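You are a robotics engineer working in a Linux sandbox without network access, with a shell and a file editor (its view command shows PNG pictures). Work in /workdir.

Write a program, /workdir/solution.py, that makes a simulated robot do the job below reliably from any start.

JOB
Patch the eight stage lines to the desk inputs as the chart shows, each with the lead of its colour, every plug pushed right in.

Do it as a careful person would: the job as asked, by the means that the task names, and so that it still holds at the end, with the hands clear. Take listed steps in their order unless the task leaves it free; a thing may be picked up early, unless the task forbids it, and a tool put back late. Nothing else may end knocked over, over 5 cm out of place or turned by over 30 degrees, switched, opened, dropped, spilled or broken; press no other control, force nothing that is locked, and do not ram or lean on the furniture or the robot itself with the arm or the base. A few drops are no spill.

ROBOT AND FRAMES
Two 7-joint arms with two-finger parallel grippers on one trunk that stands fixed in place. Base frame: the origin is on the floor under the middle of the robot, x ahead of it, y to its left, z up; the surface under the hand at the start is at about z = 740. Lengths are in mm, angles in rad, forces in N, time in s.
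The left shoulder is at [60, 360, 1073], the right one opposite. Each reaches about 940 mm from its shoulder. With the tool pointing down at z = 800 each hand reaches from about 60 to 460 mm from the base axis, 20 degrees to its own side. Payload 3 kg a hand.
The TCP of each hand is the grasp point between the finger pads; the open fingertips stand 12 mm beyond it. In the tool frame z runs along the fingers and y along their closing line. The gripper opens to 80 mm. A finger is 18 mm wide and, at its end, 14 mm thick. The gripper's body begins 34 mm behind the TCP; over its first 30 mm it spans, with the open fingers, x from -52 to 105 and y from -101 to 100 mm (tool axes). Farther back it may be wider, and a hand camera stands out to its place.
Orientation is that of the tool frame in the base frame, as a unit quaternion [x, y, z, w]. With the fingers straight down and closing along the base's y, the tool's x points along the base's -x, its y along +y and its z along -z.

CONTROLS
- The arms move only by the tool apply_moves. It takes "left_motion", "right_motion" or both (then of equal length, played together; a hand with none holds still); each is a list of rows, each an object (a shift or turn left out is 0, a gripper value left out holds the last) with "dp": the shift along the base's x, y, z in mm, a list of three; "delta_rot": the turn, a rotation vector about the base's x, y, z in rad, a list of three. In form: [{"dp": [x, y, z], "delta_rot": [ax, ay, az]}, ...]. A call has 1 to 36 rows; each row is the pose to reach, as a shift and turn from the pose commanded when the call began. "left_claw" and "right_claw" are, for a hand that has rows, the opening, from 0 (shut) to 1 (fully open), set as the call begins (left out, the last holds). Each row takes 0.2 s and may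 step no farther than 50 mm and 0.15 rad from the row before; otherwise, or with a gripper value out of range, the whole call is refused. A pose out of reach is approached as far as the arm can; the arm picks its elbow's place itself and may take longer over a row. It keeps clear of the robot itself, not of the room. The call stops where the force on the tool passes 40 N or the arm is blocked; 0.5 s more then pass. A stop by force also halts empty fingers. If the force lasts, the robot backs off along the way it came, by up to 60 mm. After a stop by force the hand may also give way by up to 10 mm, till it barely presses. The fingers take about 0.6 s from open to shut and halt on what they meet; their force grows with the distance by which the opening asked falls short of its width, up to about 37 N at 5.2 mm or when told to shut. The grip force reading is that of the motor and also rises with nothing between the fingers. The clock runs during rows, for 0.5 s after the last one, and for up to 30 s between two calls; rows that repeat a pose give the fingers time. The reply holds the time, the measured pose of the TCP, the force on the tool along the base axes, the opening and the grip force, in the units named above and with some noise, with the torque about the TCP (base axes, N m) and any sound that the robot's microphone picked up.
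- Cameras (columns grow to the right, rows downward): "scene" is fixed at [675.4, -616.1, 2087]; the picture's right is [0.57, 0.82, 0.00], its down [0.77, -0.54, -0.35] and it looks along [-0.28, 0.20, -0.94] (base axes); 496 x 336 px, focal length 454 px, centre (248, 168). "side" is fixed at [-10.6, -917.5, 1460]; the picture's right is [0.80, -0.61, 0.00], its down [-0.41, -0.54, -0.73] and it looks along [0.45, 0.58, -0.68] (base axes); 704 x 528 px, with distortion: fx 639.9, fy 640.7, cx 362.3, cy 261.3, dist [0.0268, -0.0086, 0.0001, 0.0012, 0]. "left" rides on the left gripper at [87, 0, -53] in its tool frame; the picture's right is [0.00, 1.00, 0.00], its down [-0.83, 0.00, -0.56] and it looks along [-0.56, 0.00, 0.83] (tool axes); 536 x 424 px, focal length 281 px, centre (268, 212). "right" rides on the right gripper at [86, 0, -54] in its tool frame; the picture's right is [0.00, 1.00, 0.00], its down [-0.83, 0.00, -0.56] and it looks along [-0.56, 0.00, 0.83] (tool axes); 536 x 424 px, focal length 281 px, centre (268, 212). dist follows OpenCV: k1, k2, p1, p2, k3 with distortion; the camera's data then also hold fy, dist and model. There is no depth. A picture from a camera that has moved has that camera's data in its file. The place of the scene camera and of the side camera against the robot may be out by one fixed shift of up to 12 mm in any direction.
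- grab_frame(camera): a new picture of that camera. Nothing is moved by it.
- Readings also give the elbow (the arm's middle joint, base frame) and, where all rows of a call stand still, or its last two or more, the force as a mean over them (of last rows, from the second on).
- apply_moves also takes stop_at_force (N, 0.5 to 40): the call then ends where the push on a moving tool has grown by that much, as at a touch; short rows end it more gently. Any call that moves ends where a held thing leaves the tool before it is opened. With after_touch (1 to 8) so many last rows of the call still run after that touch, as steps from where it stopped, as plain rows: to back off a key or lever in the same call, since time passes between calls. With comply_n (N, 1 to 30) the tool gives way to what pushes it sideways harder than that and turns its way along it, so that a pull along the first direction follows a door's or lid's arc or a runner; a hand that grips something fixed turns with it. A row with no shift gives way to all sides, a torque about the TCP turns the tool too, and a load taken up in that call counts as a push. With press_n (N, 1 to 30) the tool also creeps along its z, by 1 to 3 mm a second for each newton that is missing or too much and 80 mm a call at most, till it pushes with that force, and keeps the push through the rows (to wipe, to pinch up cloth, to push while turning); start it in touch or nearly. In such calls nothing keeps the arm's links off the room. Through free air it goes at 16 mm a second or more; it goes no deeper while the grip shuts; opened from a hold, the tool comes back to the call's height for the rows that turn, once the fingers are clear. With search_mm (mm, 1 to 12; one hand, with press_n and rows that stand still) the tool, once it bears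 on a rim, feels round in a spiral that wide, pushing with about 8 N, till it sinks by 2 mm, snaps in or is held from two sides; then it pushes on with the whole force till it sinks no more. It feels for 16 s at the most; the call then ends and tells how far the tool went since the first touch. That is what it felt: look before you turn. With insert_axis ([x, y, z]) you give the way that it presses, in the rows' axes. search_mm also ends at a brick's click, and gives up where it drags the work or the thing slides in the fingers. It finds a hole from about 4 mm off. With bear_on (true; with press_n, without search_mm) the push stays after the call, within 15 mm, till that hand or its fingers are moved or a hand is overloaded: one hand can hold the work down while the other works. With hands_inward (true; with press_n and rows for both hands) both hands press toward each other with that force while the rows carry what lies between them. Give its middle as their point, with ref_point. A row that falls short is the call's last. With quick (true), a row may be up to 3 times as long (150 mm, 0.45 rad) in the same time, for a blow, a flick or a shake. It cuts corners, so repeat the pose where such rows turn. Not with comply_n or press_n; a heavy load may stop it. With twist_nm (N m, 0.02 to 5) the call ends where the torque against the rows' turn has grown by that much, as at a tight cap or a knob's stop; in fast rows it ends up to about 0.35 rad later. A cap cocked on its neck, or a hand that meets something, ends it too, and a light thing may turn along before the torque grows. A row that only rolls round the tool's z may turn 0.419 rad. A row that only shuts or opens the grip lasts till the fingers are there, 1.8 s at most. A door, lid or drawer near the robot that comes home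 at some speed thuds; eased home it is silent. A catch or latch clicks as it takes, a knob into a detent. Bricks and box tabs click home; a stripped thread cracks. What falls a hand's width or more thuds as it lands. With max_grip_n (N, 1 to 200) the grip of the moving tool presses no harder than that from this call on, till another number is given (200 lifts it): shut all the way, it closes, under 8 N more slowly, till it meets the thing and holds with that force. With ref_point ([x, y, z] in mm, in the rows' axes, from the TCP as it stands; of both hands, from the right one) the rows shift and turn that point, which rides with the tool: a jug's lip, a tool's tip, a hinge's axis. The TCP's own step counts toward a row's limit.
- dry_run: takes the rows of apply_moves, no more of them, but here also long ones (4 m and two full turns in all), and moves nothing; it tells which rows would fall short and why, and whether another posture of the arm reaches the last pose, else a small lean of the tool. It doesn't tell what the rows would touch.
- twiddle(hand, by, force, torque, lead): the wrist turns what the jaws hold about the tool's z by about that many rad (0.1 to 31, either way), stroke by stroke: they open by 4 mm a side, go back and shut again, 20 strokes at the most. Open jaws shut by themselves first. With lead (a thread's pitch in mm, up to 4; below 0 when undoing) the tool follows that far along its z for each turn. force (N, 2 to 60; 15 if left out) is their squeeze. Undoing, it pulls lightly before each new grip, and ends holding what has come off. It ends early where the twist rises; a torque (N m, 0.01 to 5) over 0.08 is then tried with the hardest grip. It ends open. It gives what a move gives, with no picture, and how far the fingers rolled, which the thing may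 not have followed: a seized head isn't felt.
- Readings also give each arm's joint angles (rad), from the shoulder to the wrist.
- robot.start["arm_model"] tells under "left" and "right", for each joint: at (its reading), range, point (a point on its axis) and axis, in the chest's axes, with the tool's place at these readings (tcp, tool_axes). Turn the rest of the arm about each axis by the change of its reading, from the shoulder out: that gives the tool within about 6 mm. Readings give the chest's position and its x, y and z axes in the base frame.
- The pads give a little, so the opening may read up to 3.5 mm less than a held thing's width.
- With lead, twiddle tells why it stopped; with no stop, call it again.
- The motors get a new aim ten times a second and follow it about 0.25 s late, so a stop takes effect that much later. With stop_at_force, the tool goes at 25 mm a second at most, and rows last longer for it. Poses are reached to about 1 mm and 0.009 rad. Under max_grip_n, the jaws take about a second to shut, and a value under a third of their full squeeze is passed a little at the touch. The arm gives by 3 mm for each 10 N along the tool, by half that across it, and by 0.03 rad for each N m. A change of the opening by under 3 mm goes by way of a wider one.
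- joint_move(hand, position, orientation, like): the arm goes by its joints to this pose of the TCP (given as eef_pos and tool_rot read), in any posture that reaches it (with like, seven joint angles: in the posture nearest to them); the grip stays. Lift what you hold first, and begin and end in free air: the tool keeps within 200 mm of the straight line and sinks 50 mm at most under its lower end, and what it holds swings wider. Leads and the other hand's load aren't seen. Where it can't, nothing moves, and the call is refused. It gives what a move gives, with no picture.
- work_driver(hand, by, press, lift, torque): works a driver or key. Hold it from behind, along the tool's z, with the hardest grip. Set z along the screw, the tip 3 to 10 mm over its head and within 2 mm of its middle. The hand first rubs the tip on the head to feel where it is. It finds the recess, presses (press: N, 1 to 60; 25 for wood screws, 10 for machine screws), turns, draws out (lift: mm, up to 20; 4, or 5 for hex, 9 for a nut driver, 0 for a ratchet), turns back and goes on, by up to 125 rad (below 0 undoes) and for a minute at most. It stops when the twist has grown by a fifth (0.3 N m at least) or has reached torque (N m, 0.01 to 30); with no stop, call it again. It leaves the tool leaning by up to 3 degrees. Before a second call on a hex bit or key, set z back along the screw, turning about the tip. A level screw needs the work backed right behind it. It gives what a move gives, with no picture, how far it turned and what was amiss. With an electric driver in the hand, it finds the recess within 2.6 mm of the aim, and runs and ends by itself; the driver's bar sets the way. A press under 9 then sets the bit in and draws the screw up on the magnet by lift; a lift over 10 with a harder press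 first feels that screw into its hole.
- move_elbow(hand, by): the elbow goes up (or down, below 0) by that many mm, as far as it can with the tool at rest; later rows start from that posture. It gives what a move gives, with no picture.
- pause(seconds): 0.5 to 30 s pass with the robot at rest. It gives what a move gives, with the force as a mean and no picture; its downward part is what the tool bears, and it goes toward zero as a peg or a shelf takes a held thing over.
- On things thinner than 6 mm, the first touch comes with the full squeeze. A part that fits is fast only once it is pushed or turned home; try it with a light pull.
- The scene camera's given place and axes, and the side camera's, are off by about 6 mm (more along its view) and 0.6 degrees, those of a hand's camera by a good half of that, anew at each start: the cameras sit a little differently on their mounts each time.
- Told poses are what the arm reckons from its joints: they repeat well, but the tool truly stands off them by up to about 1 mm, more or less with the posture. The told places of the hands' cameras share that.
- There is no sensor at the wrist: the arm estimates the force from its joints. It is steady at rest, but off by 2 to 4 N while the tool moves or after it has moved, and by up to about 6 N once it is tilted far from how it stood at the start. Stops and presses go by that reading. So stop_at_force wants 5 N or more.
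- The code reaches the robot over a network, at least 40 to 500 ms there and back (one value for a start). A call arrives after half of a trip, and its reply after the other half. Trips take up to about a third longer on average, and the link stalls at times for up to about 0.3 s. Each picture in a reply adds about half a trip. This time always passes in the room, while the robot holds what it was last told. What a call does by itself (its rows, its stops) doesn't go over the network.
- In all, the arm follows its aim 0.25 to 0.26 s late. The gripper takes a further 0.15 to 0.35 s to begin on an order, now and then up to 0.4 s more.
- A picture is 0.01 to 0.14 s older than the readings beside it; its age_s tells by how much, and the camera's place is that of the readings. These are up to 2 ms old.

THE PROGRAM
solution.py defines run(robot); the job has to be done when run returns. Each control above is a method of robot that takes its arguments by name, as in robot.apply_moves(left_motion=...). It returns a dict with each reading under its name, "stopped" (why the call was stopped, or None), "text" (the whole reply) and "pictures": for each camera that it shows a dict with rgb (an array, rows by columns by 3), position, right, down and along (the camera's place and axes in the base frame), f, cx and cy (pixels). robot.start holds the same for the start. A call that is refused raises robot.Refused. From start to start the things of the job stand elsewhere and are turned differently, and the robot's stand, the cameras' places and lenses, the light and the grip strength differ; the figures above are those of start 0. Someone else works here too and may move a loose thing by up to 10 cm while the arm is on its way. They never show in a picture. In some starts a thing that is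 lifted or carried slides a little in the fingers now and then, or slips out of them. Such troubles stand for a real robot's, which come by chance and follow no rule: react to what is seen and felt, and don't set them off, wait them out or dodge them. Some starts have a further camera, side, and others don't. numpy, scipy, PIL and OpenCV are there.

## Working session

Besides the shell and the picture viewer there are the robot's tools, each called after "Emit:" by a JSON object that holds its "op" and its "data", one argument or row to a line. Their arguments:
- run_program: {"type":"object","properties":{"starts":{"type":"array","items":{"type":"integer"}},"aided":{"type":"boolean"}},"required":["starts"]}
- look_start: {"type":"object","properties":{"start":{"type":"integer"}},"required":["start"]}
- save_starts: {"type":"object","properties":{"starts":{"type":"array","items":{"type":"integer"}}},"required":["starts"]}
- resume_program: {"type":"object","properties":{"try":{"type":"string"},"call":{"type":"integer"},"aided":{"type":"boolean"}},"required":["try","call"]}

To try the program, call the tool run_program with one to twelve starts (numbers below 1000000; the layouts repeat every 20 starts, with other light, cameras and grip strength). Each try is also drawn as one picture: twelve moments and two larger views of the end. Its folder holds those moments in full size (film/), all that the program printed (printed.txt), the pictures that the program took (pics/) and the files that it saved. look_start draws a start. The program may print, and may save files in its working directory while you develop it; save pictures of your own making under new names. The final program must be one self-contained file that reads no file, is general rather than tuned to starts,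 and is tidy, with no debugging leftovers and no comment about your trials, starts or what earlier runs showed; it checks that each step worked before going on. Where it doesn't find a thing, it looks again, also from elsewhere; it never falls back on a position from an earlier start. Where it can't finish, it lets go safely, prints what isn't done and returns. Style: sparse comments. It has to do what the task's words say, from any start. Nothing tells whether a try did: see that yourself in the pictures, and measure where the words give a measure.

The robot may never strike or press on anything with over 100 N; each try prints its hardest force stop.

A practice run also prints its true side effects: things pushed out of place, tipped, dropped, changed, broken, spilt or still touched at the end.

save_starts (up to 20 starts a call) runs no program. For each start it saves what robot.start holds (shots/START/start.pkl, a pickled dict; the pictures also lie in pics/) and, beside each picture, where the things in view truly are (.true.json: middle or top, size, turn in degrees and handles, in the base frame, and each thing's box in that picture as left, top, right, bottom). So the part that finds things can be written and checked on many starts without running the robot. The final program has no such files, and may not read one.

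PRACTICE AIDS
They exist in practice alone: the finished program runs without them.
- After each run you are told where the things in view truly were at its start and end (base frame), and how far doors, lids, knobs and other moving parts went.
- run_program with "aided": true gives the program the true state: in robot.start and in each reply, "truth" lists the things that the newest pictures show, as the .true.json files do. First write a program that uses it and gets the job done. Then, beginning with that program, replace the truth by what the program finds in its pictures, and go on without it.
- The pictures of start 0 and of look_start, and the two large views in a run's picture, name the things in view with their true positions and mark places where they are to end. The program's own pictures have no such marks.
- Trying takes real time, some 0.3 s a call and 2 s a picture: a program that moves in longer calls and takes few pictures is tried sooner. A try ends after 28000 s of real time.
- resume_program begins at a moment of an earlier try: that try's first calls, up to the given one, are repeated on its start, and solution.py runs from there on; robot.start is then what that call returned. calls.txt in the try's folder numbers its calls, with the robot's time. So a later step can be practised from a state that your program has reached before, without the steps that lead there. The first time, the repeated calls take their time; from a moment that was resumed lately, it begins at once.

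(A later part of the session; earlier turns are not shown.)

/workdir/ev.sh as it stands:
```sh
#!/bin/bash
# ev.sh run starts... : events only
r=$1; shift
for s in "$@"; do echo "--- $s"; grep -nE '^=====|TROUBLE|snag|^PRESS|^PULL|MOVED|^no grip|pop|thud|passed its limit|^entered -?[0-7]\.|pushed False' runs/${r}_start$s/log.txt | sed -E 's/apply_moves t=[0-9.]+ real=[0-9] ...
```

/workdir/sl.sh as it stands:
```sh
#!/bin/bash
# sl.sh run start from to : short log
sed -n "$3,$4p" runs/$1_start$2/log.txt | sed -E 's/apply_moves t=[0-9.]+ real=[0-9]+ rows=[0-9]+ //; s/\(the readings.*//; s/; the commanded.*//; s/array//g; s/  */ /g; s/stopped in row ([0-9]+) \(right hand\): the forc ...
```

```bash
cd /workdir; diff tmp/src_016/d_job.py src/d_job.py | head -300
```

```text
6c6,7
< NEAR_YAW, FAR_YAW, BACK_YAW = 0, 90, 90
---
> NEAR_YAW, FAR_YAW = -70, -70
> TRAIL_X, WALL_AHEAD, LAY_YAW = -120.0, 40, -60
36a38
>         self.carrying = False
81,89c83,91
<         """Lift the empty hand; where a lead has caught on it, sink, draw back and turn to shed it."""
<         for back, swing, limit in ((0, 0, 6), (45, 0, 6), (10, 40, 6), (10, -80, 6), (45, 40, 25)):
<             place, yaw, _ = self.station()
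<             if back:
<                 self.note('snag', self.look(), [], place)
<                 aside = np.r_[(place - back * toward_camera(yaw))[:2], max(place[2] - 15, 62)]
<                 self.creep((np.r_[place[:2], aside[2]], yaw, 0), (aside, np.clip(yaw + swing, -95, 190), -10), limit=12)
<                 place, yaw, _ = self.station()
<             if self.creep((np.r_[place[:2], max(place[2], CLEAR_Z)], yaw, 0), limit=limit):
---
>         """Lift the empty hand; where a lead has caught on it, sink, step aside and turn to shed it."""
>         (x, y, _), yaw, _ = self.station()
>         for ahead, swing, limit in ((0, 0, 5), (0, 45, 6), (0, 95, 6), (0, -45, 6), (45, 0, 6), (-35, 0, 6), (10, 0, 25)):
>             if ahead or swing:
>                 self.note('snag', self.look(), [], self.here())
>                 aside = [x, y, max(self.here()[2] - 25, 62)] + ahead * toward_camera(yaw)
>                 self.creep((aside, np.clip(yaw + swing, -95, 190), np.clip(ahead / 3, -10, 15)), limit=7)
>             place, now, tilt = self.station()
>             if self.creep((np.r_[place[:2], max(place[2], CLEAR_Z)], now, tilt), limit=limit):
186c188
<         """The plug of a loose lead that is the easier to take, and the view that shows it."""
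---
>         """The plug of a loose lead that is the easier to take."""
202c204
<                            + abs(self.box.local(p.middle)[0]) / 100), view
---
>                            + abs(self.box.local(p.middle)[0]) / 100)
206c208,213
<         """The loose plug of a lead whose other plug is in the anchor jack, and the view that shows it."""
---
>         """The loose plug of a lead whose other plug is in the anchor jack."""
>         def merit(plug):
>             place = self.box.local(plug.middle)
>             within = 30 < np.linalg.norm((place - JACKS[anchor])[:2]) < 280 and place[0] > BOARD_EDGE - 38
>             return within * (plug.score - 0.25 * (place[0] > -BOX_SIDE) - 0.1 * self.misses(plug))
> 
214,216c221,222
<                 found = self.plugs_in([view], colour, [place[0] - 35, y, level], 300, slopes=(0.05, 0.4, 0.8), count=10)
<                 found = [p for p in found if self.misses(p) < 2 and (level < 0 or self.over_box(self.box.local(p.middle)))
<                          and 25 < np.linalg.norm((self.box.local(p.middle) - JACKS[anchor])[:2]) < 280]
---
>                 found = self.plugs_in([view], colour, [place[0] - 35, y, level], 300, slopes=(0.05, 0.4, 0.8), count=8)
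>                 found = [p for p in found if merit(p) > 0.3]
219c225
<                     return max(found, key=lambda p: p.score - 0.2 * self.misses(p)), view
---
>                     return max(found, key=merit)
254c260
<             aim = plug.at(GRIP_AT) - rot[:, 2] * (PAD_DEPTH - 1)
---
>             aim = plug.at(GRIP_AT) - rot[:, 2] * (PAD_DEPTH - 1.5)
258,259c264,265
<                 least = max(ground + 2.2 - (z + BOARD_THICKNESS * (x < BOARD_EDGE)).min(), 0)
<                 for back in (least, least + 2):
---
>                 least = max(ground + 0.8 - (z + BOARD_THICKNESS * (x < BOARD_EDGE)).min(), 0)
>                 for back in (least, least + 1.2, least + 2.5):
263,264c269,270
<                     cost = (3 * max(3 - room, 0) + 2 * max(3 - self.clearance(pos + fingers, others), 0)
<                             + max(back - 2, 0) ** 2 * 0.6 + max(218 - wrist_room(pos - 20 * rot[:, 2], rot), 0) / 5
---
>                     cost = (3 * max(1.5 - room, 0) + 2 * max(3 - self.clearance(pos + fingers, others), 0)
>                             + max(back - 1.5, 0) ** 2 * 0.35 + max(218 - wrist_room(pos - 20 * rot[:, 2], rot), 0) / 5
268c274
<                     if room > 3:
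---
>                     if room > 1.5:
274,275c280,281
<     def pick(self, plug, first_view):
<         """Grip a plug lightly, after a close look at it."""
---
>     def pick(self, plug):
>         """Grip a plug lightly, after a close look from its side and one along it."""
279c285,290
<         self.fly(self.box.local(grip.pos) + 110 * UP, grip.yaw, max(grip.tilt, 0), opening=42)
---
>         above = self.box.local(grip.pos) + 115 * UP
>         self.fly(above, grip.yaw - np.copysign(75, grip.yaw), -5, opening=42)
>         side = self.look()
>         self.note('side', side, [])
>         if not self.creep((above, grip.yaw, np.clip(grip.tilt, 0, 15)), limit=10):
>             raise Trouble('the hand met something above the plug')
282,284c293,296
<         for views in ([first_view, view], [view]):
<             near = self.plugs_in(views, colour, around, 60, slopes=(0.03, 0.25, 0.5, 0.8),
<                                  lifts=(-8, 0, 8, 16) if len(views) > 1 else (0,))
---
>         lifts = (-BOARD_THICKNESS, 0, 10) if place[0] < BOARD_EDGE + 25 else (0, 10)
>         for views in ([side, view], [view], [side]):
>             near = self.plugs_in(views, colour, around, 60, slopes=(0, 0.14, 0.3, 0.55, 0.8),
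>                                  lifts=lifts if len(views) > 1 else (0,), count=4)
307c319,320
<         self.hand.go(opening=0, max_grip_n=LIGHT_GRIP)
---
>         if not self.hand.go(opening=0, max_grip_n=LIGHT_GRIP):
>             self.hand.shift(UP, opening=0, hold=5)
308a322
>         self.carrying = True
317c331
<         return min(JACKS[self.chart[colour][1], 1] + 40, 130)
---
>         return min(JACKS[self.chart[colour][1], 1] + WALL_AHEAD, 132)
332c346
<         self.move(*self.route(([LANE_X, y0, CARRY_Z], yaw, 0), ([LANE_X, land, CARRY_Z], 0, 0)), hold=2)
---
>         self.move(*self.route(([LANE_X, y0, CARRY_Z], yaw, 0), ([TRAIL_X, land, CARRY_Z], LAY_YAW, 0)), hold=2)
335c349
<         arc = [([LANE_X, land + (y - land) * t, z], 0, 0) for t, z in ((0.1, 265), (0.35, 225), (0.7, 150), (0.93, 95))]
---
>         arc = [([TRAIL_X, land + (y - land) * t, z], LAY_YAW, 0) for t, z in ((0.1, 265), (0.35, 225), (0.7, 150), (0.93, 95))]
345c359
<             raise OutOfReach('the lead is caught')
---
>             raise Trouble('the lead is caught')
353c367
<         raise OutOfReach('the lead is caught')
---
>         raise Trouble('the lead is caught')
361c375
<             pad = tip + (GRIP_AT + 1.5) * np.array([-np.sin(lean), 0, np.cos(lean)]) - [0 if poses else 14, 0, 0]
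---
>             pad = tip + GRIP_AT * np.array([-np.sin(lean), 0, np.cos(lean)]) - [0 if poses else 14, 0, 0]
364a379
>         self.note('at wall')
365a381
>         self.note('upright')
376,377c392
<         far, near = self.chart[colour]
<         yaw = NEAR_YAW if jack == near else FAR_YAW if JACKS[far, 1] > JACKS[near, 1] else BACK_YAW
---
>         yaw = NEAR_YAW if JACKS[jack, 0] < 0 else FAR_YAW
381,383c396,400
<         for station in (([x0, y0 if tethered else JACKS[jack, 1], level], yaw0, 0), (JACKS[jack] + level * UP, yaw, 0)):
<             if not self.creep(station):
<                 raise Trouble('the lead is caught')
---
>         way = [([x0, y0 if tethered else JACKS[jack, 1], level], yaw0, 0), (JACKS[jack] + level * UP, yaw, 0)]
>         if tethered:
>             way.insert(1, ([10, JACKS[self.chart[colour][1], 1] + 55, level], yaw0, 0))
>         if not self.creep(*way):
>             raise Trouble('the lead is caught')
393c410
<             if plug.score < 0.27 or not 46 < plug.tip[2] < 74:
---
>             if plug.score < 0.2 or not 46 < plug.tip[2] < 78:
402c419
<             if depth < 8 and attempt >= 2:
---
>             if depth < 8.5 and attempt >= 2:
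404,405c421,422
<                 depth, mouth[:2] = mouth[2] - self.hand.pos[2], self.hand.pos[:2]
<             if depth >= 8:
---
>                 depth, mouth[:2] = mouth[2] - self.hand.pos[2] - max(depth, 0), self.hand.pos[:2]
>             if depth >= 8.5:
407c424
<             reach, held = plug.tip[2] - depth if abs(depth) < 4 else None, []
---
>             reach, held = plug.tip[2] - depth if -4 < depth and attempt < 2 else None, []
413c430
<             self.hand.go((mouth - push * UP, rot), step=4, hold=1)
---
>             blocked = not self.hand.go((mouth - push * UP, rot), step=4, hold=1, stop_at_force=30)
415c432
<             if snapped:
---
>             if snapped or blocked:
425c442
<         """Let go of a seated plug, and draw the hand out from over its cable."""
---
>         """Let go of a seated plug, and lift the hand out from among the leads."""
426a444
>         self.carrying = False
428c446
<         self.hand.go((pos + 14 * UP, rot), (pos + 36 * UP - 20 * rot[:, 0] * [1, 1, 0], rot), stop_at_force=6)
---
>         self.hand.go((pos + 28 * UP, rot), (pos + 45 * UP + 12 * rot[:, 0], rot), stop_at_force=8)
455c473,475
<         self.hand.shift(45 * UP, step=6)
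---
>         self.carrying = True
>         place = self.here()
>         self.hand.go(*self.route(*[(place + z * UP, yaw, 0) for z, yaw in ((8, 70), (18, 100), (30, 75), (45, 90))]), hold=3)
465c485
<         if 2 < self.hand.read('gripper_width') < 17 and z > 15:
---
>         if self.carrying and self.hand.read('gripper_width') > 2 and z > 15:
469a490
>         self.carrying = False
496c517
<             self.pick(*self.find_partner(colour, anchor))
---
>             self.pick(self.find_partner(colour, anchor))
499c520
<             self.pick(*self.find_lead(colour))
---
>             self.pick(self.find_lead(colour))
522c543
<                 stuck = stuck % 2 + 1 if isinstance(trouble, OutOfReach) else stuck % 2
---
>                 stuck = stuck % 2 + (0 if self.carrying else 2 if isinstance(trouble, OutOfReach) else 1)
530c551
<         return next((other for y, other in self.in_lane(colour) if other in todo and y < self.wall_spot(colour) + 200), colour)
---
>         return next((other for y, other in self.in_lane(colour) if other in todo and y < JACKS[self.chart[colour][1], 1] + 240), colour)
```

```bash
cd /workdir; W=90 ./ev.sh 016 0 3 13 16; ls runs/016_start13 | head -100; cat mm.py; cat tmp/x4.py; cat tmp/x3.py
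```

```text
--- 0

11:===== white | 59:no grip Grip(cost=np.float64(10.1159759982955), pos=([ 283.8, -348.2, 766.2]), rot=([[  | 62:n009_TROUBLE [] the plug lies where the hand cannot grip it | 71:no grip Grip(cost=np.float64(10.154108283366096), pos=([ 283.9, -348.5, 766.3]), rot=([ | 74:n012_TROUBLE [] the plug lies where the hand cannot grip it | 77:PULL 8 | 82: #70 rows=8 p=[ -27.6 -118.9 74.3] F=[-0.6, 0.4, 1.1] w=13.3 heard: pop | 83: #71 rows=5 p=[ -27.3 -118.8 76.3] F=[-0.6, 0.7, 1.2] w=12.4 heard: thud stop1 changed  | 84:n013_TROUBLE [] the lead is caught | 115:entered 5.2 | 121:entered 4.8 | 127:entered 4.6 | 145:no grip Grip(cost=np.float64(9.327112226177277), pos=([ 345.1, -253.3, 764.1]), rot=([ | 148:n023_TROUBLE [] the plug lies where the hand cannot grip it | 
187:===== blue | 210:n032_TROUBLE [] the plug does not stand right in the fingers | 250:n036_snag [] [-17.5 -83.3 64. ] | 264:no grip Grip(cost=np.float64(9.73788200435845), pos=([ 290.4, -378.2, 766.7]), rot=([[ | 267:n041_TROUBLE [] the plug lies where the hand cannot grip it | 276:no grip Grip(cost=np.float64(11.599167920904833), pos=([ 289.6, -375.9, 765. ]), rot=( | 279:n044_TROUBLE [] the plug lies where the hand cannot grip it | 282:PULL 7 | 287: #232 rows=8 p=[-28.5 -85.7 73.3] F=[0.5, -0.3, -1.2] w=12.8 heard: pop | 301:entered 0.4 | 307:entered 1.2 | 313:entered 0.1 | 351:entered 4.5 | 
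383:===== yellow | 
455:===== grey | 500:n078_TROUBLE [] the plug is not where it was seen | 513:n081_TROUBLE [] no plug between the fingers | 522:n084_TROUBLE [] the plug is not where it was seen | 531:n087_TROUBLE [] the plug is not where it was seen | 544:n090_TROUBLE [] no plug between the fingers | 553:n093_TROUBLE [] the plug is not where it was seen | 
556:===== green | 611:PRESS 5 0.0 | 
676:===== purple | 
751:===== red | 819:entered 5.1 | 824:entered 5.2 | 829:entered 5.3 | 831: #661 rows=9 p=[ 27. 116.8 63.1] F=[-2.1, 0.9, 3.2] w=12.6 stop6 passed its limit at 4 | 832: #662 rows=9 p=[ 28.2 117.2 62.6] F=[-0.2, 0.6, 3.3] w=12.8 stop5 passed its limit at  | 833: #663 rows=10 p=[ 29.6 117.7 62.8] F=[-0.9, 0.8, 4.8] w=12.8 stop6 passed its limit at | 834:pushed False [-2.6 -5.7 10.5] [-0.9, 0.8, 4.8] | 835:n139_TROUBLE [] the plug does not go in | 851:n142_TROUBLE [] no plug between the fingers | 
895:===== orange | 
992:===== inspection | 
--- 3

11:===== white | 73:entered 5.1 | 79:entered 5.2 | 85:entered 6.2 | 
97:===== blue | 
175:===== yellow | 
251:===== grey | 277:entered 4.8 | 283:entered 4.8 | 307:n043_TROUBLE [] the plug is not where it was seen | 336: #276 rows=2 p=[ 34.1 -119.6 35.7] F=[-3.1, 1.1, 3.4] w=13.0 heard: snap stop2 passed  | 341:n047_snag [] [ 52.6 -118.6 99. ] | 344:n048_snag [] [ 62.7 -116.5 92.4] | 347:n049_snag [] [ 72.5 -115.9 94.5] | 350:n050_snag [] [ 71.8 -109.6 99.5] | 356:BOX MOVED [15.8 -5.3 0. ] 6.299472679593229 | 368:PRESS H 4.5 | 387:PRESS H 5.0 | 
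406:===== green | 
485:===== purple | 508:n076_TROUBLE [] the plug does not stand right in the fingers | 
586:===== red | 609:n090_TROUBLE [] the plug does not stand right in the fingers | 639:n094_TROUBLE [] the plug does not stand right in the fingers | 678:n098_snag [] [-22.8 82.3 56.6] | 696:n103_TROUBLE [] no plug between the fingers | 714:n106_TROUBLE [] the arm did not get there | 739:entered 6.4 | 744:entered 7.0 | 751: #617 rows=6 p=[ 28.8 124. 43. ] F=[-5.5, 2.4, 2.1] w=13.0 stop4 passed its limit at 4 | 753:pushed False [-2. 0. 34.2] [-11.9, 9.1, 26.2] | 
762:===== orange | 788:entered 6.2 | 822:n123_TROUBLE [] no plug between the fingers | 835:n126_TROUBLE [] no plug between the fingers | 853:n132_TROUBLE [] no plug between the fingers | 865:BOX MOVED [14.4 -5.1 0. ] 7.650506845409368 | 875:n141_TROUBLE [] the second plug is not in sight | 891:n148_TROUBLE [] the plug is not where it was seen | 911:n157_TROUBLE [] the second plug is not in sight | 
914:===== inspection | 
--- 13

11:===== white | 
85:===== blue | 
159:===== yellow | 
233:===== grey | 259:entered 5.8 | 265:entered 6.8 | 271:entered 5.6 | 279:n036_snag [] [ -6.6 -62.4 108.1] | 282:n037_snag [] [ 30. -84.5 127.3] | 313:entered 4.2 | 319:entered 3.6 | 325:entered -0.1 | 
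337:===== green | 
412:===== purple | 
488:===== red | 
562:===== orange | 621:n086_TROUBLE [] the plug does not stand right in the fingers | 658:n090_snag [] [37.3 89.5 63.5] | 
666:===== inspection | 
--- 16

11:===== white | 37:entered 4.5 | 43:entered 5.3 | 
98:===== blue | 124:entered 4.3 | 130:entered 5.4 | 
188:===== yellow | 214:entered 5.7 | 220:entered 5.2 | 226:entered 4.6 | 
273:===== grey | 320:n046_TROUBLE [] the plug is not where it was seen | 329:n049_TROUBLE [] the plug is not where it was seen | 361:n053_snag [] [ 44.8 -125.9 98.2] | 364:n054_snag [] [ 51.7 -128.5 89.6] | 
372:===== green | 404:n060_snag [] [ -7.5 -17. 124.6] | 407:n061_snag [] [ 29.8 -20.2 109.9] | 410:n062_snag [] [ 35. -21.4 110.5] | 418:BOX MOVED [ 3.2 -0.9 0. ] 0.8921662175339997 | 
462:===== purple | 
537:===== red | 593:n090_TROUBLE [] the arm did not get there | 606:n093_TROUBLE [] no plug between the fingers | 631:entered 5.0 | 636:entered 5.0 | 641:entered 4.9 | 647:entered 5.3 | 
659:===== orange | 
734:===== inspection | 793:PRESS D 0.0 | 821:PRESS D 5.0 | 
calls.txt
film
film.png
log.txt
n001_lead.jpg
n001_lead.pkl
n002_pick.jpg
n002_pick.pkl
n003_held.jpg
n003_held.pkl
n004_side_in.jpg
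n005_inspect.jpg
n005_inspect.pkl
n006_partner.jpg
n006_partner.pkl
n007_pick.jpg
n007_pick.pkl
n008_held.jpg
n008_held.pkl
n009_side_in.jpg
n010_inspect.jpg
n010_inspect.pkl
n011_lead.jpg
n011_lead.pkl
n012_pick.jpg
n012_pick.pkl
n013_held.jpg
n013_held.pkl
n014_side_in.jpg
n015_inspect.jpg
n015_inspect.pkl
n016_partner.jpg
n016_partner.pkl
n017_pick.jpg
n017_pick.pkl
n018_held.jpg
n018_held.pkl
n019_side_in.jpg
n020_inspect.jpg
n020_inspect.pkl
n021_lead.jpg
n021_lead.pkl
n022_pick.jpg
n022_pick.pkl
n023_held.jpg
n023_held.pkl
n024_side_in.jpg
n025_inspect.jpg
n025_inspect.pkl
n026_partner.jpg
n026_partner.pkl
n027_pick.jpg
n027_pick.pkl
n028_held.jpg
n028_held.pkl
n029_side_in.jpg
n030_inspect.jpg
n030_inspect.pkl
n031_lead.jpg
n031_lead.pkl
n032_pick.jpg
n032_pick.pkl
n033_held.jpg
n033_held.pkl
n034_held.jpg
n034_held.pkl
n035_held.jpg
n035_held.pkl
n036_snag.jpg
n036_snag.pkl
n037_snag.jpg
n037_snag.pkl
n038_side_in.jpg
n039_inspect.jpg
n039_inspect.pkl
n040_partner.jpg
n040_partner.pkl
n041_pick.jpg
n041_pick.pkl
n042_held.jpg
n042_held.pkl
n043_held.jpg
n043_held.pkl
n044_held.jpg
n044_held.pkl
n045_side_in.jpg
n046_inspect.jpg
n046_inspect.pkl
n047_lead.jpg
n047_lead.pkl
n048_pick.jpg
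n048_pick.pkl
n049_held.jpg
n049_held.pkl
n050_side_in.jpg
n051_inspect.jpg
n051_inspect.pkl
n052_partner.jpg
n052_partner.pkl
n053_pick.jpg
import sys,cv2,numpy as np
out,cols,sc=sys.argv[1],int(sys.argv[2]),float(sys.argv[3])
ims=[]
for f in sys.argv[4:]:
    im=cv2.imread(f); im=cv2.resize(im,None,fx=sc,fy=sc,interpolation=cv2.INTER_AREA)
    cv2.putText(im,f.split('/')[-1][:-4],(4,13),0,0.45,(0,255,255),1); ims.append(im)
h=max(i.shape[0] for i in ims); w=max(i.shape[1] for i in ims)
ims=[cv2.copyMakeBorder(i,0,h-i.shape[0],0,w-i.shape[1],0) for i in ims]
while len(ims)%cols: ims.append(ims[0]*0)
cv2.imwrite(out,np.vstack([np.hstack(ims[i:i+cols]) for i in range(0,len(ims),cols)]))


def _z():
    return [(t['centre'][2], t['tilt']) for t in _state.get('truth', []) if t['name'] == 'blue plug' and t['centre'][2] > 785]


def _ramp(self, start, rot, steps, limit=34, after=0):
    h = self.hand
    out = []
    for d in steps:
        h.go((start - d * UP, rot), hold=1)
        p = h.measured()[0]
        snap = h.heard('snap')
        out.append(f"{self.box.local(p)[2]:.1f}/{h.read('force')[2]:.0f}/w{h.read('gripper_width'):.0f}" + ('*' if snap else ''))
        if (snap and not after) or h.read('force')[2] > limit or h.reply['stopped']:
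            break
    self.look()
    print('RAMP', ' '.join(out), _z(), h.read('force'), file=_log)


def _push(self, mouth, rot, colour, jack):
    h = self.hand
    print('GRASP', h.read('grasp_force'), file=_log)
    h.go((mouth - 22 * UP, rot), step=4)
    _ramp(self, mouth, rot, np.arange(25, 46, 1.0))
    base = self.box.world(JACKS[jack])
    r = self.box.tool(-70)
    for off in ((0, 0), (1.5, 0), (-1.5, 0), (0, 1.5), (0, -1.5)):
        h.go(opening=20, hold=3)
        h.go((base + 30.5 * UP, r), hold=1)
        h.go(opening=0, max_grip_n=FULL_GRIP, hold=4)
        h.go((base + 42 * UP, r), step=3, hold=1)
        at = base + r @ [*off, 0]
        h.go((at + 37 * UP, r), step=3, hold=1)
        print('OFF', off, h.heard('pop'), h.read('grasp_force'), file=_log)
        _ramp(self, at + 37 * UP, r, np.arange(2, 22, 1.0))
    for opening in (0, 7):
        h.go(opening=20, hold=3)
        h.go((base + 30.5 * UP, r), hold=1)
        h.go(opening=0, max_grip_n=FULL_GRIP, hold=4)
        h.go((base + 42 * UP, r), step=3, hold=1)
        h.go((base + 35.5 * UP, r), step=3, hold=1)
        h.go(opening=20, hold=3)
        h.go((base + 53 * UP, r), hold=1)
        h.go(opening=opening, hold=4)
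        self.note('boot', self.look(), [])
        print('BOOT', opening, h.heard('pop'), h.heard('snap'), h.read('gripper_width'), _z(), file=_log)
        _ramp(self, base + 53 * UP, r, np.arange(1.5, 30, 1.5), limit=35, after=1)
        h.go((np.r_[h.pos[:2], h.measured()[0][2]], r))
    self.seated[jack] = colour
    self.release()


Job.push_home = _push


def run(robot):
    job = Job(_Robot(robot))
    job.survey()
    job.plug_one('blue', False)


_note0 = Job.note
def _note2(self, *what):
    _note0(self, *what)
    if what[0] == '=====':
        _state['colour'] = what[1]
    if what[0] in ('hanging', 'laid', 'at wall', 'upright', 'held', 'in') and not any(c == _state['colour'] for c in self.seated.values()) or (what[0] == 'in' and what[1].isdigit()):
        o = self.robot.grab_frame(camera='scene')
        _state['n'] += 1
        im = o['pictures']['scene']['rgb']
        if 'side' in self.robot.start['pictures']:
            o = self.robot.grab_frame(camera='side'); im = o['pictures']['side']['rgb']
        cv2.imwrite(f"n{_state['n']:03d}_T_{what[0].replace(' ', '_')}.jpg", im[:, :, ::-1])
        for t in o.get('truth', []):
            if t['name'].startswith(_state['colour']):
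                print('      T', what[0], t['name'], self.box.local(t.get('corners', t['centre'])).round().tolist(), t.get('tilt'), file=_log)
Job.note = _note2
```

```bash
cd /workdir; W=90 ./ev.sh 018 20 22 24 27; W=90 ./ev.sh 017 0 3 13 16
```

```text
--- 20

11:===== white | 54:no grip Grip(cost=np.float64(18.659337278329073), pos=([ 368.6, -258. , 778.2]), rot=([ | 57:n008_TROUBLE [] the plug lies where the hand cannot grip it | 60:PULL 8 | 65: #57 rows=16 p=[ -27.3 -119.1 75.4] F=[-1.1, -0.5, -0.4] w=13.0 heard: pop | 94:n014_TROUBLE [] the plug is not where it was seen | 103:no grip Grip(cost=np.float64(43.31900472199323), pos=([ 379.7, -356.5, 764.4]), rot=([ | 106:n017_TROUBLE [] the plug lies where the hand cannot grip it | 109:PULL 8 | 114: #95 rows=16 p=[ -27.4 -118.9 75.3] F=[-0.3, 0.1, -1.2] w=13.0 heard: pop | 169:n024_snag [] [ 27.4 -85.5 70.2] | 172:n025_snag [] [ 26.8 -85.2 71.8] | 
180:===== blue | 226:no grip Grip(cost=np.float64(14.181142413011289), pos=([ 364.9, -226.8, 772. ]), rot=( | 229:n035_TROUBLE [] the plug lies where the hand cannot grip it | 232:PULL 7 | 237: #189 rows=16 p=[-27.4 -85.4 75.4] F=[-0.9, 1.3, -1.0] w=13.0 heard: pop | 267:no grip Grip(cost=np.float64(45.078035704634495), pos=([ 380. , -336.3, 765.4]), rot=( | 270:n041_TROUBLE [] the plug lies where the hand cannot grip it | 273:PULL 7 | 278: #219 rows=16 p=[-27.6 -84.1 75.5] F=[-0.7, -0.1, -0.6] w=13.0 heard: pop | 
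345:===== yellow | 
421:===== grey | 448:entered -0.5 | 493:pushed False [-1.6 0.7 29.2] [-6.4, -3.5, 29.7] | 497:n072_snag [] [ 23.1 -108.7 83.3] | 500:n073_snag [] [ 23.4 -108.5 93.2] | 
511:===== green | 587:n087_snag [] [23.6 59.9 89.3] | 
604:===== purple | 694:PRESS D 0.0 | 
722:===== red | 778:n121_TROUBLE [] the arm did not get there | 814:n125_snag [] [ 22.9 126.3 140.6] | 
825:===== orange | 
900:===== inspection | 
--- 22

11:===== white | 54:no grip Grip(cost=np.float64(15.043374134430936), pos=([ 363.4, -267.6, 775.2]), rot=([ | 57:n008_TROUBLE [] the plug lies where the hand cannot grip it | 60:PULL 8 | 65: #57 rows=16 p=[ -28.2 -119. 75.7] F=[-1.1, 1.1, 0.6] w=13.3 heard: pop | 94:n014_TROUBLE [] the plug is not where it was seen | 103:n017_TROUBLE [] the plug is not where it was seen | 106:PULL 8 | 111: #95 rows=16 p=[ -28.5 -119.2 75.7] F=[-0.7, 1.0, 0.7] w=13.3 heard: pop | 166:n024_snag [] [ 26.2 -82.6 68.3] | 
174:===== blue | 223:no grip Grip(cost=np.float64(18.547592648288425), pos=([ 364.2, -254.3, 770.4]), rot=( | 226:n035_TROUBLE [] the plug lies where the hand cannot grip it | 229:PULL 7 | 234: #188 rows=16 p=[-27.9 -84.5 75.1] F=[1.6, -1.2, 1.6] w=13.0 heard: pop | 264:no grip Grip(cost=np.float64(45.78322341550412), pos=([ 376.5, -343.3, 767.6]), rot=([ | 267:n041_TROUBLE [] the plug lies where the hand cannot grip it | 270:PULL 7 | 275: #218 rows=16 p=[-27.8 -84.5 75.5] F=[-0.2, 0.9, 1.7] w=13.3 heard: pop | 
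354:===== yellow | 381:entered 0.3 | 428:n065_snag [] [ 21.9 -44. 74.8] | 
436:===== grey | 521:n081_snag [] [ 20.6 -109.8 88.1] | 
544:===== green | 571:entered 4.1 | 605:PRESS 5 0.0 | 649:n108_TROUBLE [] the arm did not get there | 661:n111_TROUBLE [] the hand met something above the plug | 664:PULL 5 | 669: #511 rows=16 p=[-29. -17.9 75.4] F=[1.0, 1.4, 1.4] w=13.0 heard: pop | 682:entered -0.3 | 690:pushed False [ 0.9 1.3 29.2] [0.0, 0.0, 9.2] | 
734:===== purple | 765:pushed False [ 0. 1.5 35. ] [0.8, -0.3, 32.9] | 
826:===== red | 835: #634 rows=4 p=[-117.1 -241.3 -35.4] F=[-0.7, 1.0, 2.7] w=25.5 stop4 passed its limit  | 853:entered 1.0 | 859:entered 0.4 | 865:entered -0.0 | 867: #657 rows=3 p=[-26.8 84.5 27.9] F=[-0.6, 1.3, 1.7] w=13.0 stop3 passed its limit at 4 | 
915:===== orange | 
1003:===== inspection | 1071:PRESS B 11.5 | 
--- 24

11:===== white | 56:no grip Grip(cost=np.float64(12.57512127841804), pos=([ 412.5, -110.8, 778.9]), rot=([[ | 59:n008_TROUBLE [] the plug lies where the hand cannot grip it | 62:PULL 8 | 67: #59 rows=16 p=[ -27.5 -118.9 76.2] F=[-0.6, -0.5, -0.5] w=13.1 heard: pop | 97:n014_TROUBLE [] the plug is not where it was seen | 106:n017_TROUBLE [] the plug is not where it was seen | 109:PULL 8 | 114: #97 rows=16 p=[ -27.9 -118.3 76.1] F=[0.5, -1.0, -0.3] w=13.1 heard: pop | 171:n024_snag [] [ 23.7 -86.8 69.5] | 
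179:===== blue | 225:no grip Grip(cost=np.float64(20.310035594896807), pos=([415. , -95.6, 765.4]), rot=([[ | 228:n034_TROUBLE [] the plug lies where the hand cannot grip it | 231:PULL 7 | 236: #189 rows=16 p=[-27.9 -84.4 75.4] F=[0.4, -0.6, -0.8] w=13.1 heard: pop | 266:no grip Grip(cost=np.float64(40.586326173805666), pos=([ 427. , -201.8, 768.5]), rot=( | 269:n040_TROUBLE [] the plug lies where the hand cannot grip it | 272:PULL 7 | 277: #219 rows=16 p=[-28.5 -84.5 75.1] F=[0.8, -0.3, -1.4] w=13.2 heard: pop | 
338:===== yellow | 
413:===== grey | 444:pushed False [ 1.5 0.9 33.8] [-6.9, -0.7, 33.0] | 483:n067_snag [] [ 25.4 -120.1 82.6] | 
491:===== green | 561:n078_snag [] [23.4 49.8 80.2] | 
569:===== purple | 625:n088_TROUBLE [] the arm did not get there | 642:n091_TROUBLE [] the lead is caught | 651:n094_TROUBLE [] the plug is not where it was seen | 660:n097_TROUBLE [] the plug is not where it was seen | 663:PULL 3 | 668: #520 rows=16 p=[-26.7 50.3 76. ] F=[1.9, -0.4, -1.7] w=13.1 heard: pop | 681:entered -0.2 | 704:no grip Grip(cost=np.float64(16.58710235287815), pos=([469.3, 6. , 766.7]), rot=([[ 0. | 707:n104_TROUBLE [] the plug lies where the hand cannot grip it | 
710:===== red | 
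783:===== orange | 
870:===== inspection | 
--- 27

11:===== white | 57:no grip Grip(cost=np.float64(12.33960215872486), pos=([ 411.5, -158.4, 778.6]), rot=([[ | 60:n009_TROUBLE [] the plug lies where the hand cannot grip it | 65:PULL 8 | 70: #61 rows=16 p=[ -28.1 -119.2 75. ] F=[0.1, -1.2, -0.7] w=13.0 heard: pop | 106:n018_TROUBLE [] the plug is not where it was seen | 119:n023_TROUBLE [] the plug is not where it was seen | 122:PULL 8 | 127: #105 rows=16 p=[ -28. -118.8 74.9] F=[-0.2, -2.0, 1.6] w=13.0 heard: pop | 183:n031_snag [] [ 20.3 -83.2 77.1] | 
193:===== blue | 261:n045_TROUBLE [] the arm did not get there | 264:n046_snag [] [-110.3 -45.2 63. ] | 
318:===== yellow | 388:n065_snag [] [ 21.3 -50.2 68.5] | 
411:===== grey | 
514:===== green | 569:PRESS 5 0.0 | 578:n102_snag [] [-28.3 -30.1 170.5] | 631:n112_snag [] [23.8 51.8 78.2] | 
651:===== purple | 685:n122_snag [] [-32.7 61.2 135.4] | 723:n131_TROUBLE [] the arm did not get there | 726:n132_snag [] [-110. 91.4 150. ] | 757:pushed False [-1.5 0.9 35.4] [-2.4, -3.4, 24.8] | 781:PRESS D 5.0 | 809:PRESS D 5.0 | 
837:===== red | 
943:===== orange | 965:n177_TROUBLE [] the lead is caught | 971:n178_snag [] [-100.3 140.1 63.7] | 974:n179_snag [] [-100.1 138.3 62.1] | 977:n180_snag [] [-100.3 135.6 62.4] | 984:BOX MOVED [-19.8 6.4 0. ] 8.146512228532906 | 1047:n198_TROUBLE [] the second plug is not in sight | 1050:PULL 1 | 1055: #795 rows=16 p=[-28.3 118. 75.6] F=[-1.3, -2.2, -0.6] w=13.0 heard: pop | 1057:n199_TROUBLE [] the lead is caught | 1086:n203_TROUBLE [] the plug does not stand right in the fingers | 1172:n216_snag [] [29.8 84. 50.7] | 
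1183:===== inspection | 1308:PRESS C 0.0 | 1317:PRESS D 6.0 | 1326:PRESS 5 0.0 | 1392:PRESS D 5.0 | 
--- 0

11:===== white | 
85:===== blue | 128:entered 2.8 | 137:entered -1.9 | 146:entered 1.5 | 191:n035_TROUBLE [] the arm did not get there | 
246:===== yellow | 
327:===== inspection | 
--- 3

11:===== white | 
88:===== blue | 
186:===== yellow | 264:n043_snag [] [ 26.6 -59.4 75.1] | 267:n044_snag [] [ 23.3 -71.8 71. ] | 
275:===== inspection | 
--- 13

11:===== white | 
88:===== blue | 
186:===== yellow | 196: #163 rows=1 p=[-117.1 240.4 -35. ] F=[0.1, 0.6, 1.8] w=14.1 stop1 passed its limit at | 211:n036_TROUBLE [] no plug between the fingers | 293:n050_snag [] [ 23.4 -61.8 73.9] | 296:n051_snag [] [ 20.9 -72.7 72.2] | 
304:===== inspection | 
--- 16

11:===== white | 80:n014_snag [] [ 24.2 -91.1 73.3] | 83:n015_snag [] [ 19.1 -106.6 69.6] | 
91:===== blue | 
187:===== yellow | 265:n044_snag [] [ 26.8 -48.1 65.8] | 268:n045_snag [] [ 22.5 -62.7 65.9] | 
276:===== inspection | 
```

```bash
cd /workdir; ls runs/016_start13/*end* runs/016_start16/*end* runs/018_start20/*end* runs/018_start22/*end*; python3 mm.py tmp/o.png 2 1.4 runs/016_start13/*_end.jpg runs/016_start16/*_end.jpg runs/018_start20/*_end.jpg runs/018_start22/*_end.jpg
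```

```text
runs/016_start13/n103_end.jpg
runs/016_start13/n103_end.pkl
runs/016_start16/n139_end.jpg
runs/016_start16/n139_end.pkl
runs/018_start20/n151_end.jpg
runs/018_start20/n151_end.pkl
runs/018_start22/n187_end.jpg
runs/018_start22/n187_end.pkl
```

View /workdir/tmp/o.png

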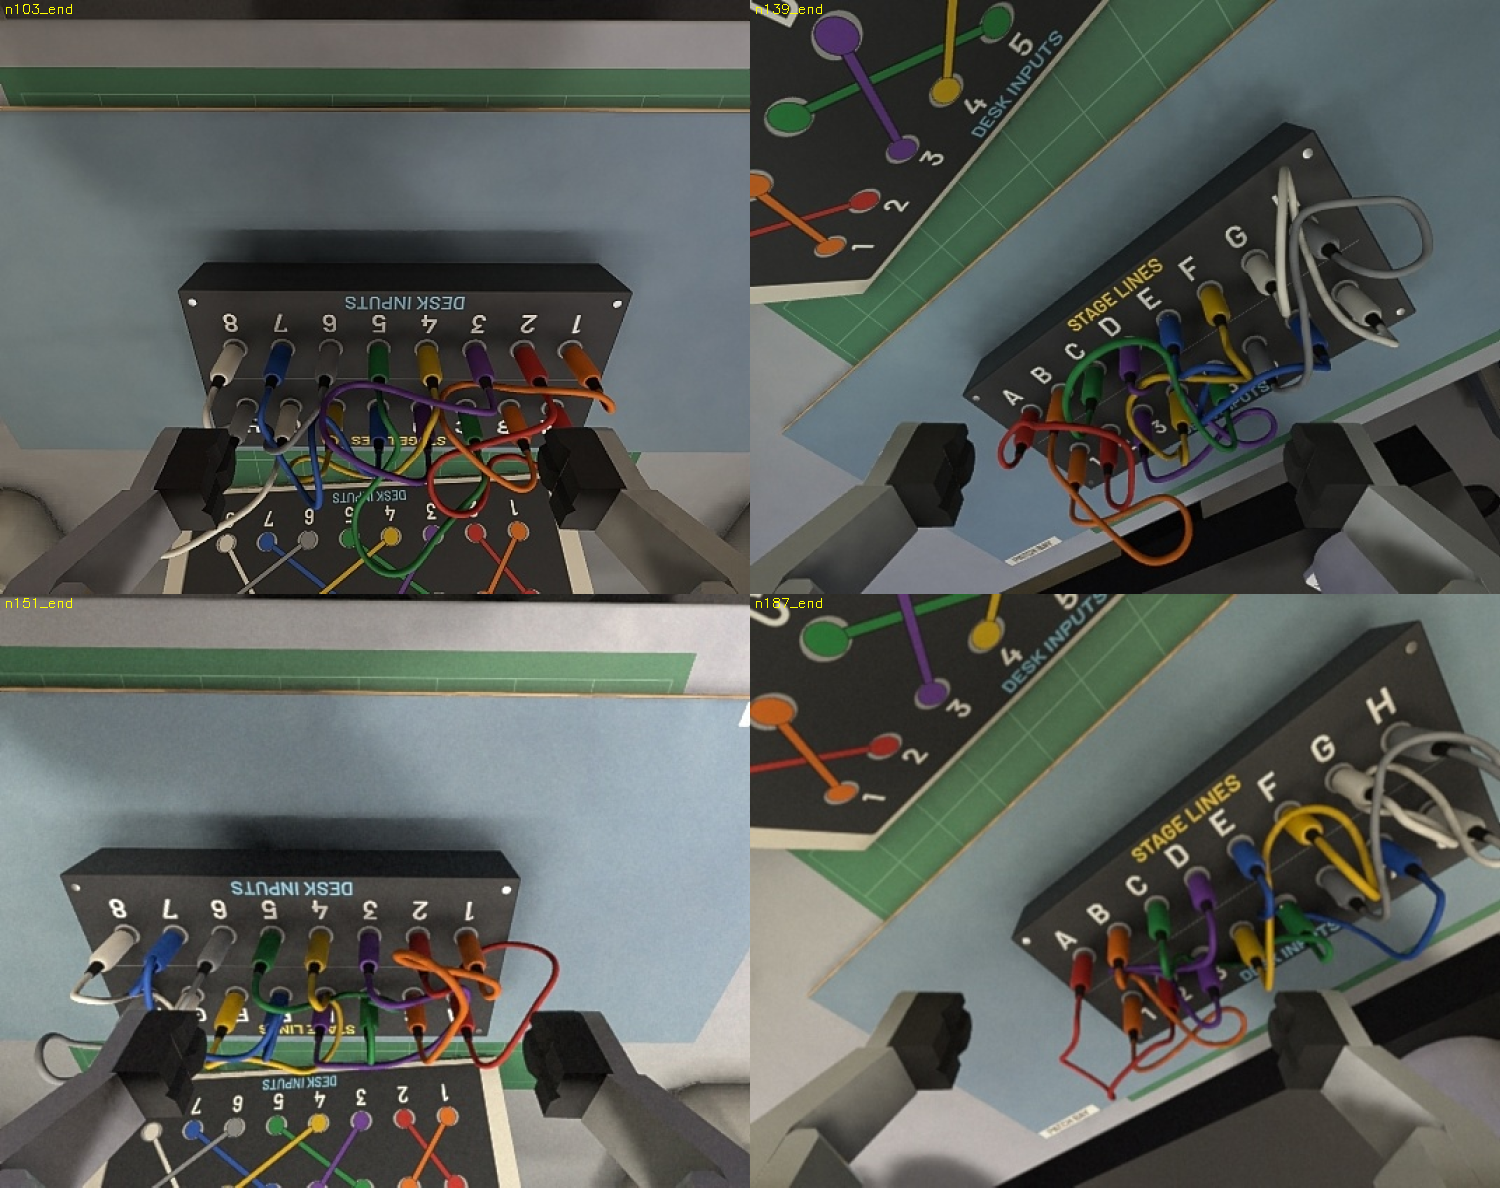

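```bash
cd /workdir; for a in "018 20 778" "018 22 649" "018 24 625" "018 27 261" "018 27 723" "016 3 714" "016 16 593" "017 0 191"; do set -- $a; echo "== $a"; W=170 ./sl.sh $1 $2 $(($3-9)) $3 | grep -v ' dry ' ; done
```

```text
== 018 20 778
grip 0.0 [-96.5 268.8 -25.6] [133.8 16.5 0. 0. 0. 42. ] 0
 #585 p=[-96.7 269.2 -25.2] F=[-1.8, 0.1, 0.9] w=42.0
 #586 p=[-96.6 268.9 -25.2] F=[-1.3, 0.0, 0.8] w=13.0
 #587 p=[-96.6 268.1 4.8] F=[-0.4, 0.9, -1.2] w=12.7
 #588 p=[-135.2 200.1 154.8] F=[0.4, -0.2, -2.2] w=12.7
 #589 p=[-135.2 125.2 100.2] F=[0.1, -0.9, -1.1] w=12.7
 #590 p=[-131. 124.2 25.6] F=[-1.1, -1.7, -1.0] w=12.7
at wall
 #591 p=[-78.9 125. 46.9] F=[-0.5, -0.6, -1.0] w=6.5 stopped in row 9 (right hand): the held thing left the tool
n121_TROUBLE [] the arm did not get there
== 018 22 649
grip 0.0 [-127.8 142.3 -19.5] [112.7 24.4 0. 0. 0. 42. ] 0
 #487 p=[-127.9 142.1 -19.6] F=[2.1, 1.8, 2.8] w=41.5
 #488 p=[-127.9 141.8 -19.9] F=[1.8, 1.7, 2.2] w=12.5
 #489 p=[-127.7 142.4 11. ] F=[1.1, 2.6, 1.5] w=12.5
 #490 p=[-134.7 98.7 155.6] F=[1.1, 1.3, 2.4] w=12.5
 #491 p=[-134.6 23.2 100.3] F=[2.5, 1.0, 2.0] w=12.5
 #492 p=[-130.1 23.2 25.1] F=[2.6, 1.6, 1.4] w=12.5
at wall
 #493 p=[-110.8 22.9 32.5] F=[0.6, 1.0, 2.5] w=0.0 stopped in row 4 (right hand): the held thing left the tool
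n108_TROUBLE [] the arm did not get there
== 018 24 625
grip 0.0 [-127. 205.1 -28.6] [111.6 13.5 0. 0. 0. 42. ] 0
 #475 p=[-127.5 204.9 -28.2] F=[-0.4, -0.2, -1.0] w=42.0
 #476 p=[-127.5 204.9 -28.1] F=[-0.6, -0.3, -0.5] w=12.8
 #477 p=[-127.3 204.4 1.6] F=[0.2, -0.8, -2.0] w=12.8
 #478 p=[-135.5 165.6 155.7] F=[0.5, 0.5, -0.7] w=12.8
 #479 p=[-135.8 90.7 100.9] F=[-1.6, -0.8, -2.5] w=12.8
 #480 p=[-130.9 90.6 25.5] F=[-1.3, -1.5, -2.6] w=12.8
at wall
 #481 p=[-79. 91.1 47.5] F=[0.1, 0.1, -0.7] w=3.5 stopped in row 9 (right hand): the held thing left the tool
n088_TROUBLE [] the arm did not get there
== 018 27 261
grip 1.6 [-111.5 46.8 -28.2] [99.8 14.2 -8. 0. 0. 21. ] 0
 #200 p=[-111.4 46.6 -28.3] F=[-0.7, -1.3, 3.0] w=21.4
 #201 p=[-111.4 46.6 -28.3] F=[-0.7, -1.1, 1.4] w=12.7
 #202 p=[-111.4 46.5 1.6] F=[-0.9, -2.9, -1.3] w=12.7
 #203 p=[-134.6 30.2 155.6] F=[-1.0, -2.3, -1.0] w=12.7
 #204 p=[-134.7 -44.7 100.1] F=[-4.4, -2.4, 1.5] w=12.7
 #205 p=[-130.3 -44.8 25.4] F=[-3.7, -1.6, 2.2] w=12.7
at wall
 #206 p=[-110.8 -45.3 32.7] F=[-3.4, -0.6, 2.9] w=1.9 stopped in row 4 (right hand): the held thing left the tool
n045_TROUBLE [] the arm did not get there
== 018 27 723
grip 0.0 [-114. 186.8 -27.9] [90.9 14.3 0. 0. 0. 42. ] 0
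 #543 p=[-114.4 186.5 -27.4] F=[0.6, -4.4, 1.6] w=41.9
 #544 p=[-114.1 186.3 -27.2] F=[0.6, -4.0, 0.5] w=12.7
 #545 p=[-114.4 186.1 2. ] F=[-1.3, -2.5, 0.8] w=12.7
 #546 p=[-135.4 165.7 155.4] F=[-0.4, -2.4, -0.5] w=12.7
 #547 p=[-134.9 91. 100.1] F=[-4.5, -3.1, 2.8] w=12.7
 #548 p=[-130. 90.7 25.5] F=[-4.1, -2.0, 2.2] w=12.7
at wall
 #549 p=[-109.4 91.2 33.7] F=[-3.1, -3.1, 3.1] w=0.9 stopped in row 4 (right hand): the held thing left the tool
n131_TROUBLE [] the arm did not get there
== 016 3 714
grip 1.9 [-182.2 201.4 -36.9] [89.2 2.9 -8. 0. 2.6 42. ] 0
 #577 p=[-182. 201. -37.3] F=[-1.4, -1.0, -0.8] w=41.8
 #578 p=[-183.5 200.7 -36.9] F=[-4.4, -0.6, -0.3] w=12.5
 #579 p=[-181.6 200.2 -7.2] F=[-1.5, 0.3, -0.1] w=12.4
 #580 p=[-135.3 199.3 154.7] F=[-1.2, 0.8, -1.7] w=12.4
 #581 p=[-134.8 124.8 100. ] F=[-3.1, 0.4, -0.9] w=12.4
 #582 p=[-129.5 124.2 25.7] F=[-2.9, 0.9, 0.1] w=12.4
 #583 p=[-107.5 124.1 34.1] F=[-3.2, 0.6, -0.4] w=0.0 stopped in row 4 (right hand): the held thing left the tool
n106_TROUBLE [] the arm did not get there
== 016 16 593
grip 0.0 [-177.1 212.9 -25. ] [120.6 24.9 0. 0. 0. 42. ] 0
 #473 p=[-177.5 212.5 -25.1] F=[0.0, 0.2, -0.4] w=41.6
 #474 p=[-177.6 212.5 -25. ] F=[-0.4, 0.3, -0.3] w=12.8
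 #475 p=[-178.2 212.7 5.3] F=[-0.7, 0.5, -1.0] w=12.8
 #476 p=[-136. 200.3 155.3] F=[-0.9, 1.8, -1.6] w=12.8
 #477 p=[-135.6 124.7 100.5] F=[-0.2, 1.4, 1.2] w=12.8
 #478 p=[-130.3 124.3 25.4] F=[0.2, 0.2, 1.2] w=12.8
 #479 p=[-91.5 124.9 45.8] F=[0.4, 0.4, 0.1] w=0.0 stopped in row 8 (right hand): the held thing left the tool
n090_TROUBLE [] the arm did not get there
== 017 0 191
grip 7.8 [-109.7 47.8 -29.5] [101.9 18.4 -8. 0. 5.3 21. ] 0
 #152 p=[-110.3 47.5 -29.1] F=[-0.8, 0.7, 0.3] w=20.6
 #153 p=[-110.1 47.4 -29.1] F=[-1.2, 1.1, 0.9] w=12.9
 #154 p=[-110. 47.6 0.6] F=[-1.8, 1.1, -1.2] w=12.9
 #155 p=[-135.5 30. 155.7] F=[-0.9, 0.1, -0.5] w=12.9
 #156 p=[-135.1 -44.7 100.2] F=[-1.8, 1.1, 1.3] w=12.9
 #157 p=[-131.4 -45.3 25.2] F=[-0.1, -0.1, 0.6] w=12.9
at wall
 #158 p=[-121.2 -45. 25.2] F=[-1.1, 1.1, 3.0] w=12.9 stop2 F
n035_TROUBLE [] the arm did not get there
```

```bash
cd /workdir; W=170 ./sl.sh 018 27 943 1000 | grep -v ' dry '
```

```text
===== orange
 #712 p=[40. 235.9 169.9] F=[-3.6, -3.8, 0.7] w=79.7
 box 0.48 0.93 [-0.1 -1.3 0. ] -0.19
n175_lead [('orange', ([0., 236., -40.]), 'hd', -89, 'sl', 6, 0.64), ('orange', ([37., 236., -39.]), 'hd', -88, 'sl', 8, 0.61)]
 #714 p=[-0.5 241.8 170.4] F=[0.5, -2.2, 0.4] w=41.5
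 #715 p=[-0. 241.5 75.5] F=[-0.5, -1.6, 2.1] w=41.5
n176_pick [('orange', ([-0., 235., -41.]), 'hd', -90, 'sl', 1, 0.58)]
grip 0.6 [-0.4 241.3 -35.5] [-90.1 1.2 0. 0. 0.9 26. ] 1
 #718 p=[-0.6 241.3 -35.4] F=[0.3, -3.8, 2.2] w=25.7
 #719 p=[-0.7 241.3 -35.3] F=[0.0, -3.5, 0.6] w=13.0
 #720 p=[-0.8 240.7 360.3] F=[0.2, -3.4, 1.6] w=13.0
 #721 p=[-105.2 400.4 360. ] F=[1.6, -4.3, 0.9] w=13.0
hanging
 #722 p=[-105.2 151.4 95.1] F=[-2.3, -4.8, 2.7] w=13.0
laid
 #723 p=[-131.2 132.1 24.9] F=[-3.9, -1.1, 2.2] w=13.0
at wall
 #724 p=[-78.9 131.8 46.8] F=[-0.4, -3.8, -2.1] w=13.3
upright
 #725 p=[-84.5 131.8 46. ] F=[3.7, -3.5, -2.0] w=13.0
 #727 p=[-84.3 126.3 55.6] F=[2.4, -4.6, -4.6] w=13.0 stop1 F
n177_TROUBLE [] the lead is caught
 #729 p=[-86. 125.1 70. ] F=[-0.3, -3.1, -2.9] w=13.0 stop1 F
 #730 p=[-92.5 128.6 72. ] F=[0.3, -4.9, -2.0] w=13.0 stop1 F
 #731 p=[-100.2 141.3 61.7] F=[-0.1, -4.7, 2.5] w=13.0 stop1 F
 #732 p=[-100.7 140.1 61.4] F=[0.9, -4.3, 1.7] w=26.0
 #733 p=[-100.3 140.1 63.7] F=[-1.1, -4.6, -2.4] w=26.0 stop1 F
n178_snag [] [-100.3 140.1 63.7]
 #735 p=[-100.6 139.1 61.1] F=[0.1, -6.1, -1.6] w=26.0 stop3 F
 #736 p=[-100.1 138.3 62.1] F=[-0.1, -4.9, -3.1] w=26.0 stop1 F
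n179_snag [] [-100.1 138.3 62.1]
 #738 p=[-101.3 137.6 59.8] F=[0.4, -5.1, -4.2] w=26.0 stop3 F
 #739 p=[-100.3 135.6 62.4] F=[0.9, -6.5, -5.9] w=26.0 stop1 F
n180_snag [] [-100.3 135.6 62.4]
 #741 p=[-100.9 143.7 64.2] F=[-1.4, -3.6, -0.1] w=26.0
 #742 p=[-100.9 143.5 170. ] F=[-1.3, -3.4, -1.2] w=26.0
 #743 p=[-70. 98.9 279.3] F=[-2.6, -3.1, 0.7] w=26.0
 #744 joint_move t=1737.5 real=3942 rows=0 p=[-70.4 100.1 280. ] F=[-0.2, -3.3, 2.0] w=26.0
 #745 p=[-85.1 149.6 170. ] F=[-0.7, -2.9, 2.4] w=80.0
 box 0.84 0.64 [-19.8 6.4 0. ] 8.15
BOX MOVED [-19.8 6.4 0. ] 8.146512228532906
n181_lead [('orange', ([-75., 298., -41.]), 'hd', 60, 'sl', 2, 0.65), ('orange', ([-50., 153., -40.]), 'hd', -41, 'sl', 3, 0.61)]
 #747 p=[-78.8 292.5 170.5] F=[1.7, -3.5, -0.9] w=41.9
 #748 p=[-79.2 292.6 74.6] F=[-2.9, -1.6, 0.5] w=41.9
n182_pick [('orange', ([-75., 298., -41.]), 'hd', 59, 'sl', 0, 0.58)]
grip 0.0 [-79.1 292.9 -35.6] [50.9 0.4 0. 0. 1.2 42. ] 0
 #751 p=[-78.3 292.5 -35.6] F=[-2.1, -2.6, 1.2] w=41.9
 #752 p=[-78.3 292.4 -35.6] F=[-2.2, -2.6, 1.5] w=13.0
 #753 p=[-79.1 292.3 360.3] F=[0.1, -2.9, -0.2] w=13.0
 #754 p=[-104.8 399.9 360.2] F=[0.4, -2.8, 2.2] w=13.0
hanging
 #755 p=[-105.6 151.1 95. ] F=[0.2, -3.1, 1.3] w=13.0
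laid
 #756 p=[-130.2 131.6 25.4] F=[-3.6, -2.2, 1.5] w=13.0
at wall
 #757 p=[-79. 131.7 46.9] F=[-0.1, -5.8, 1.3] w=13.0
```

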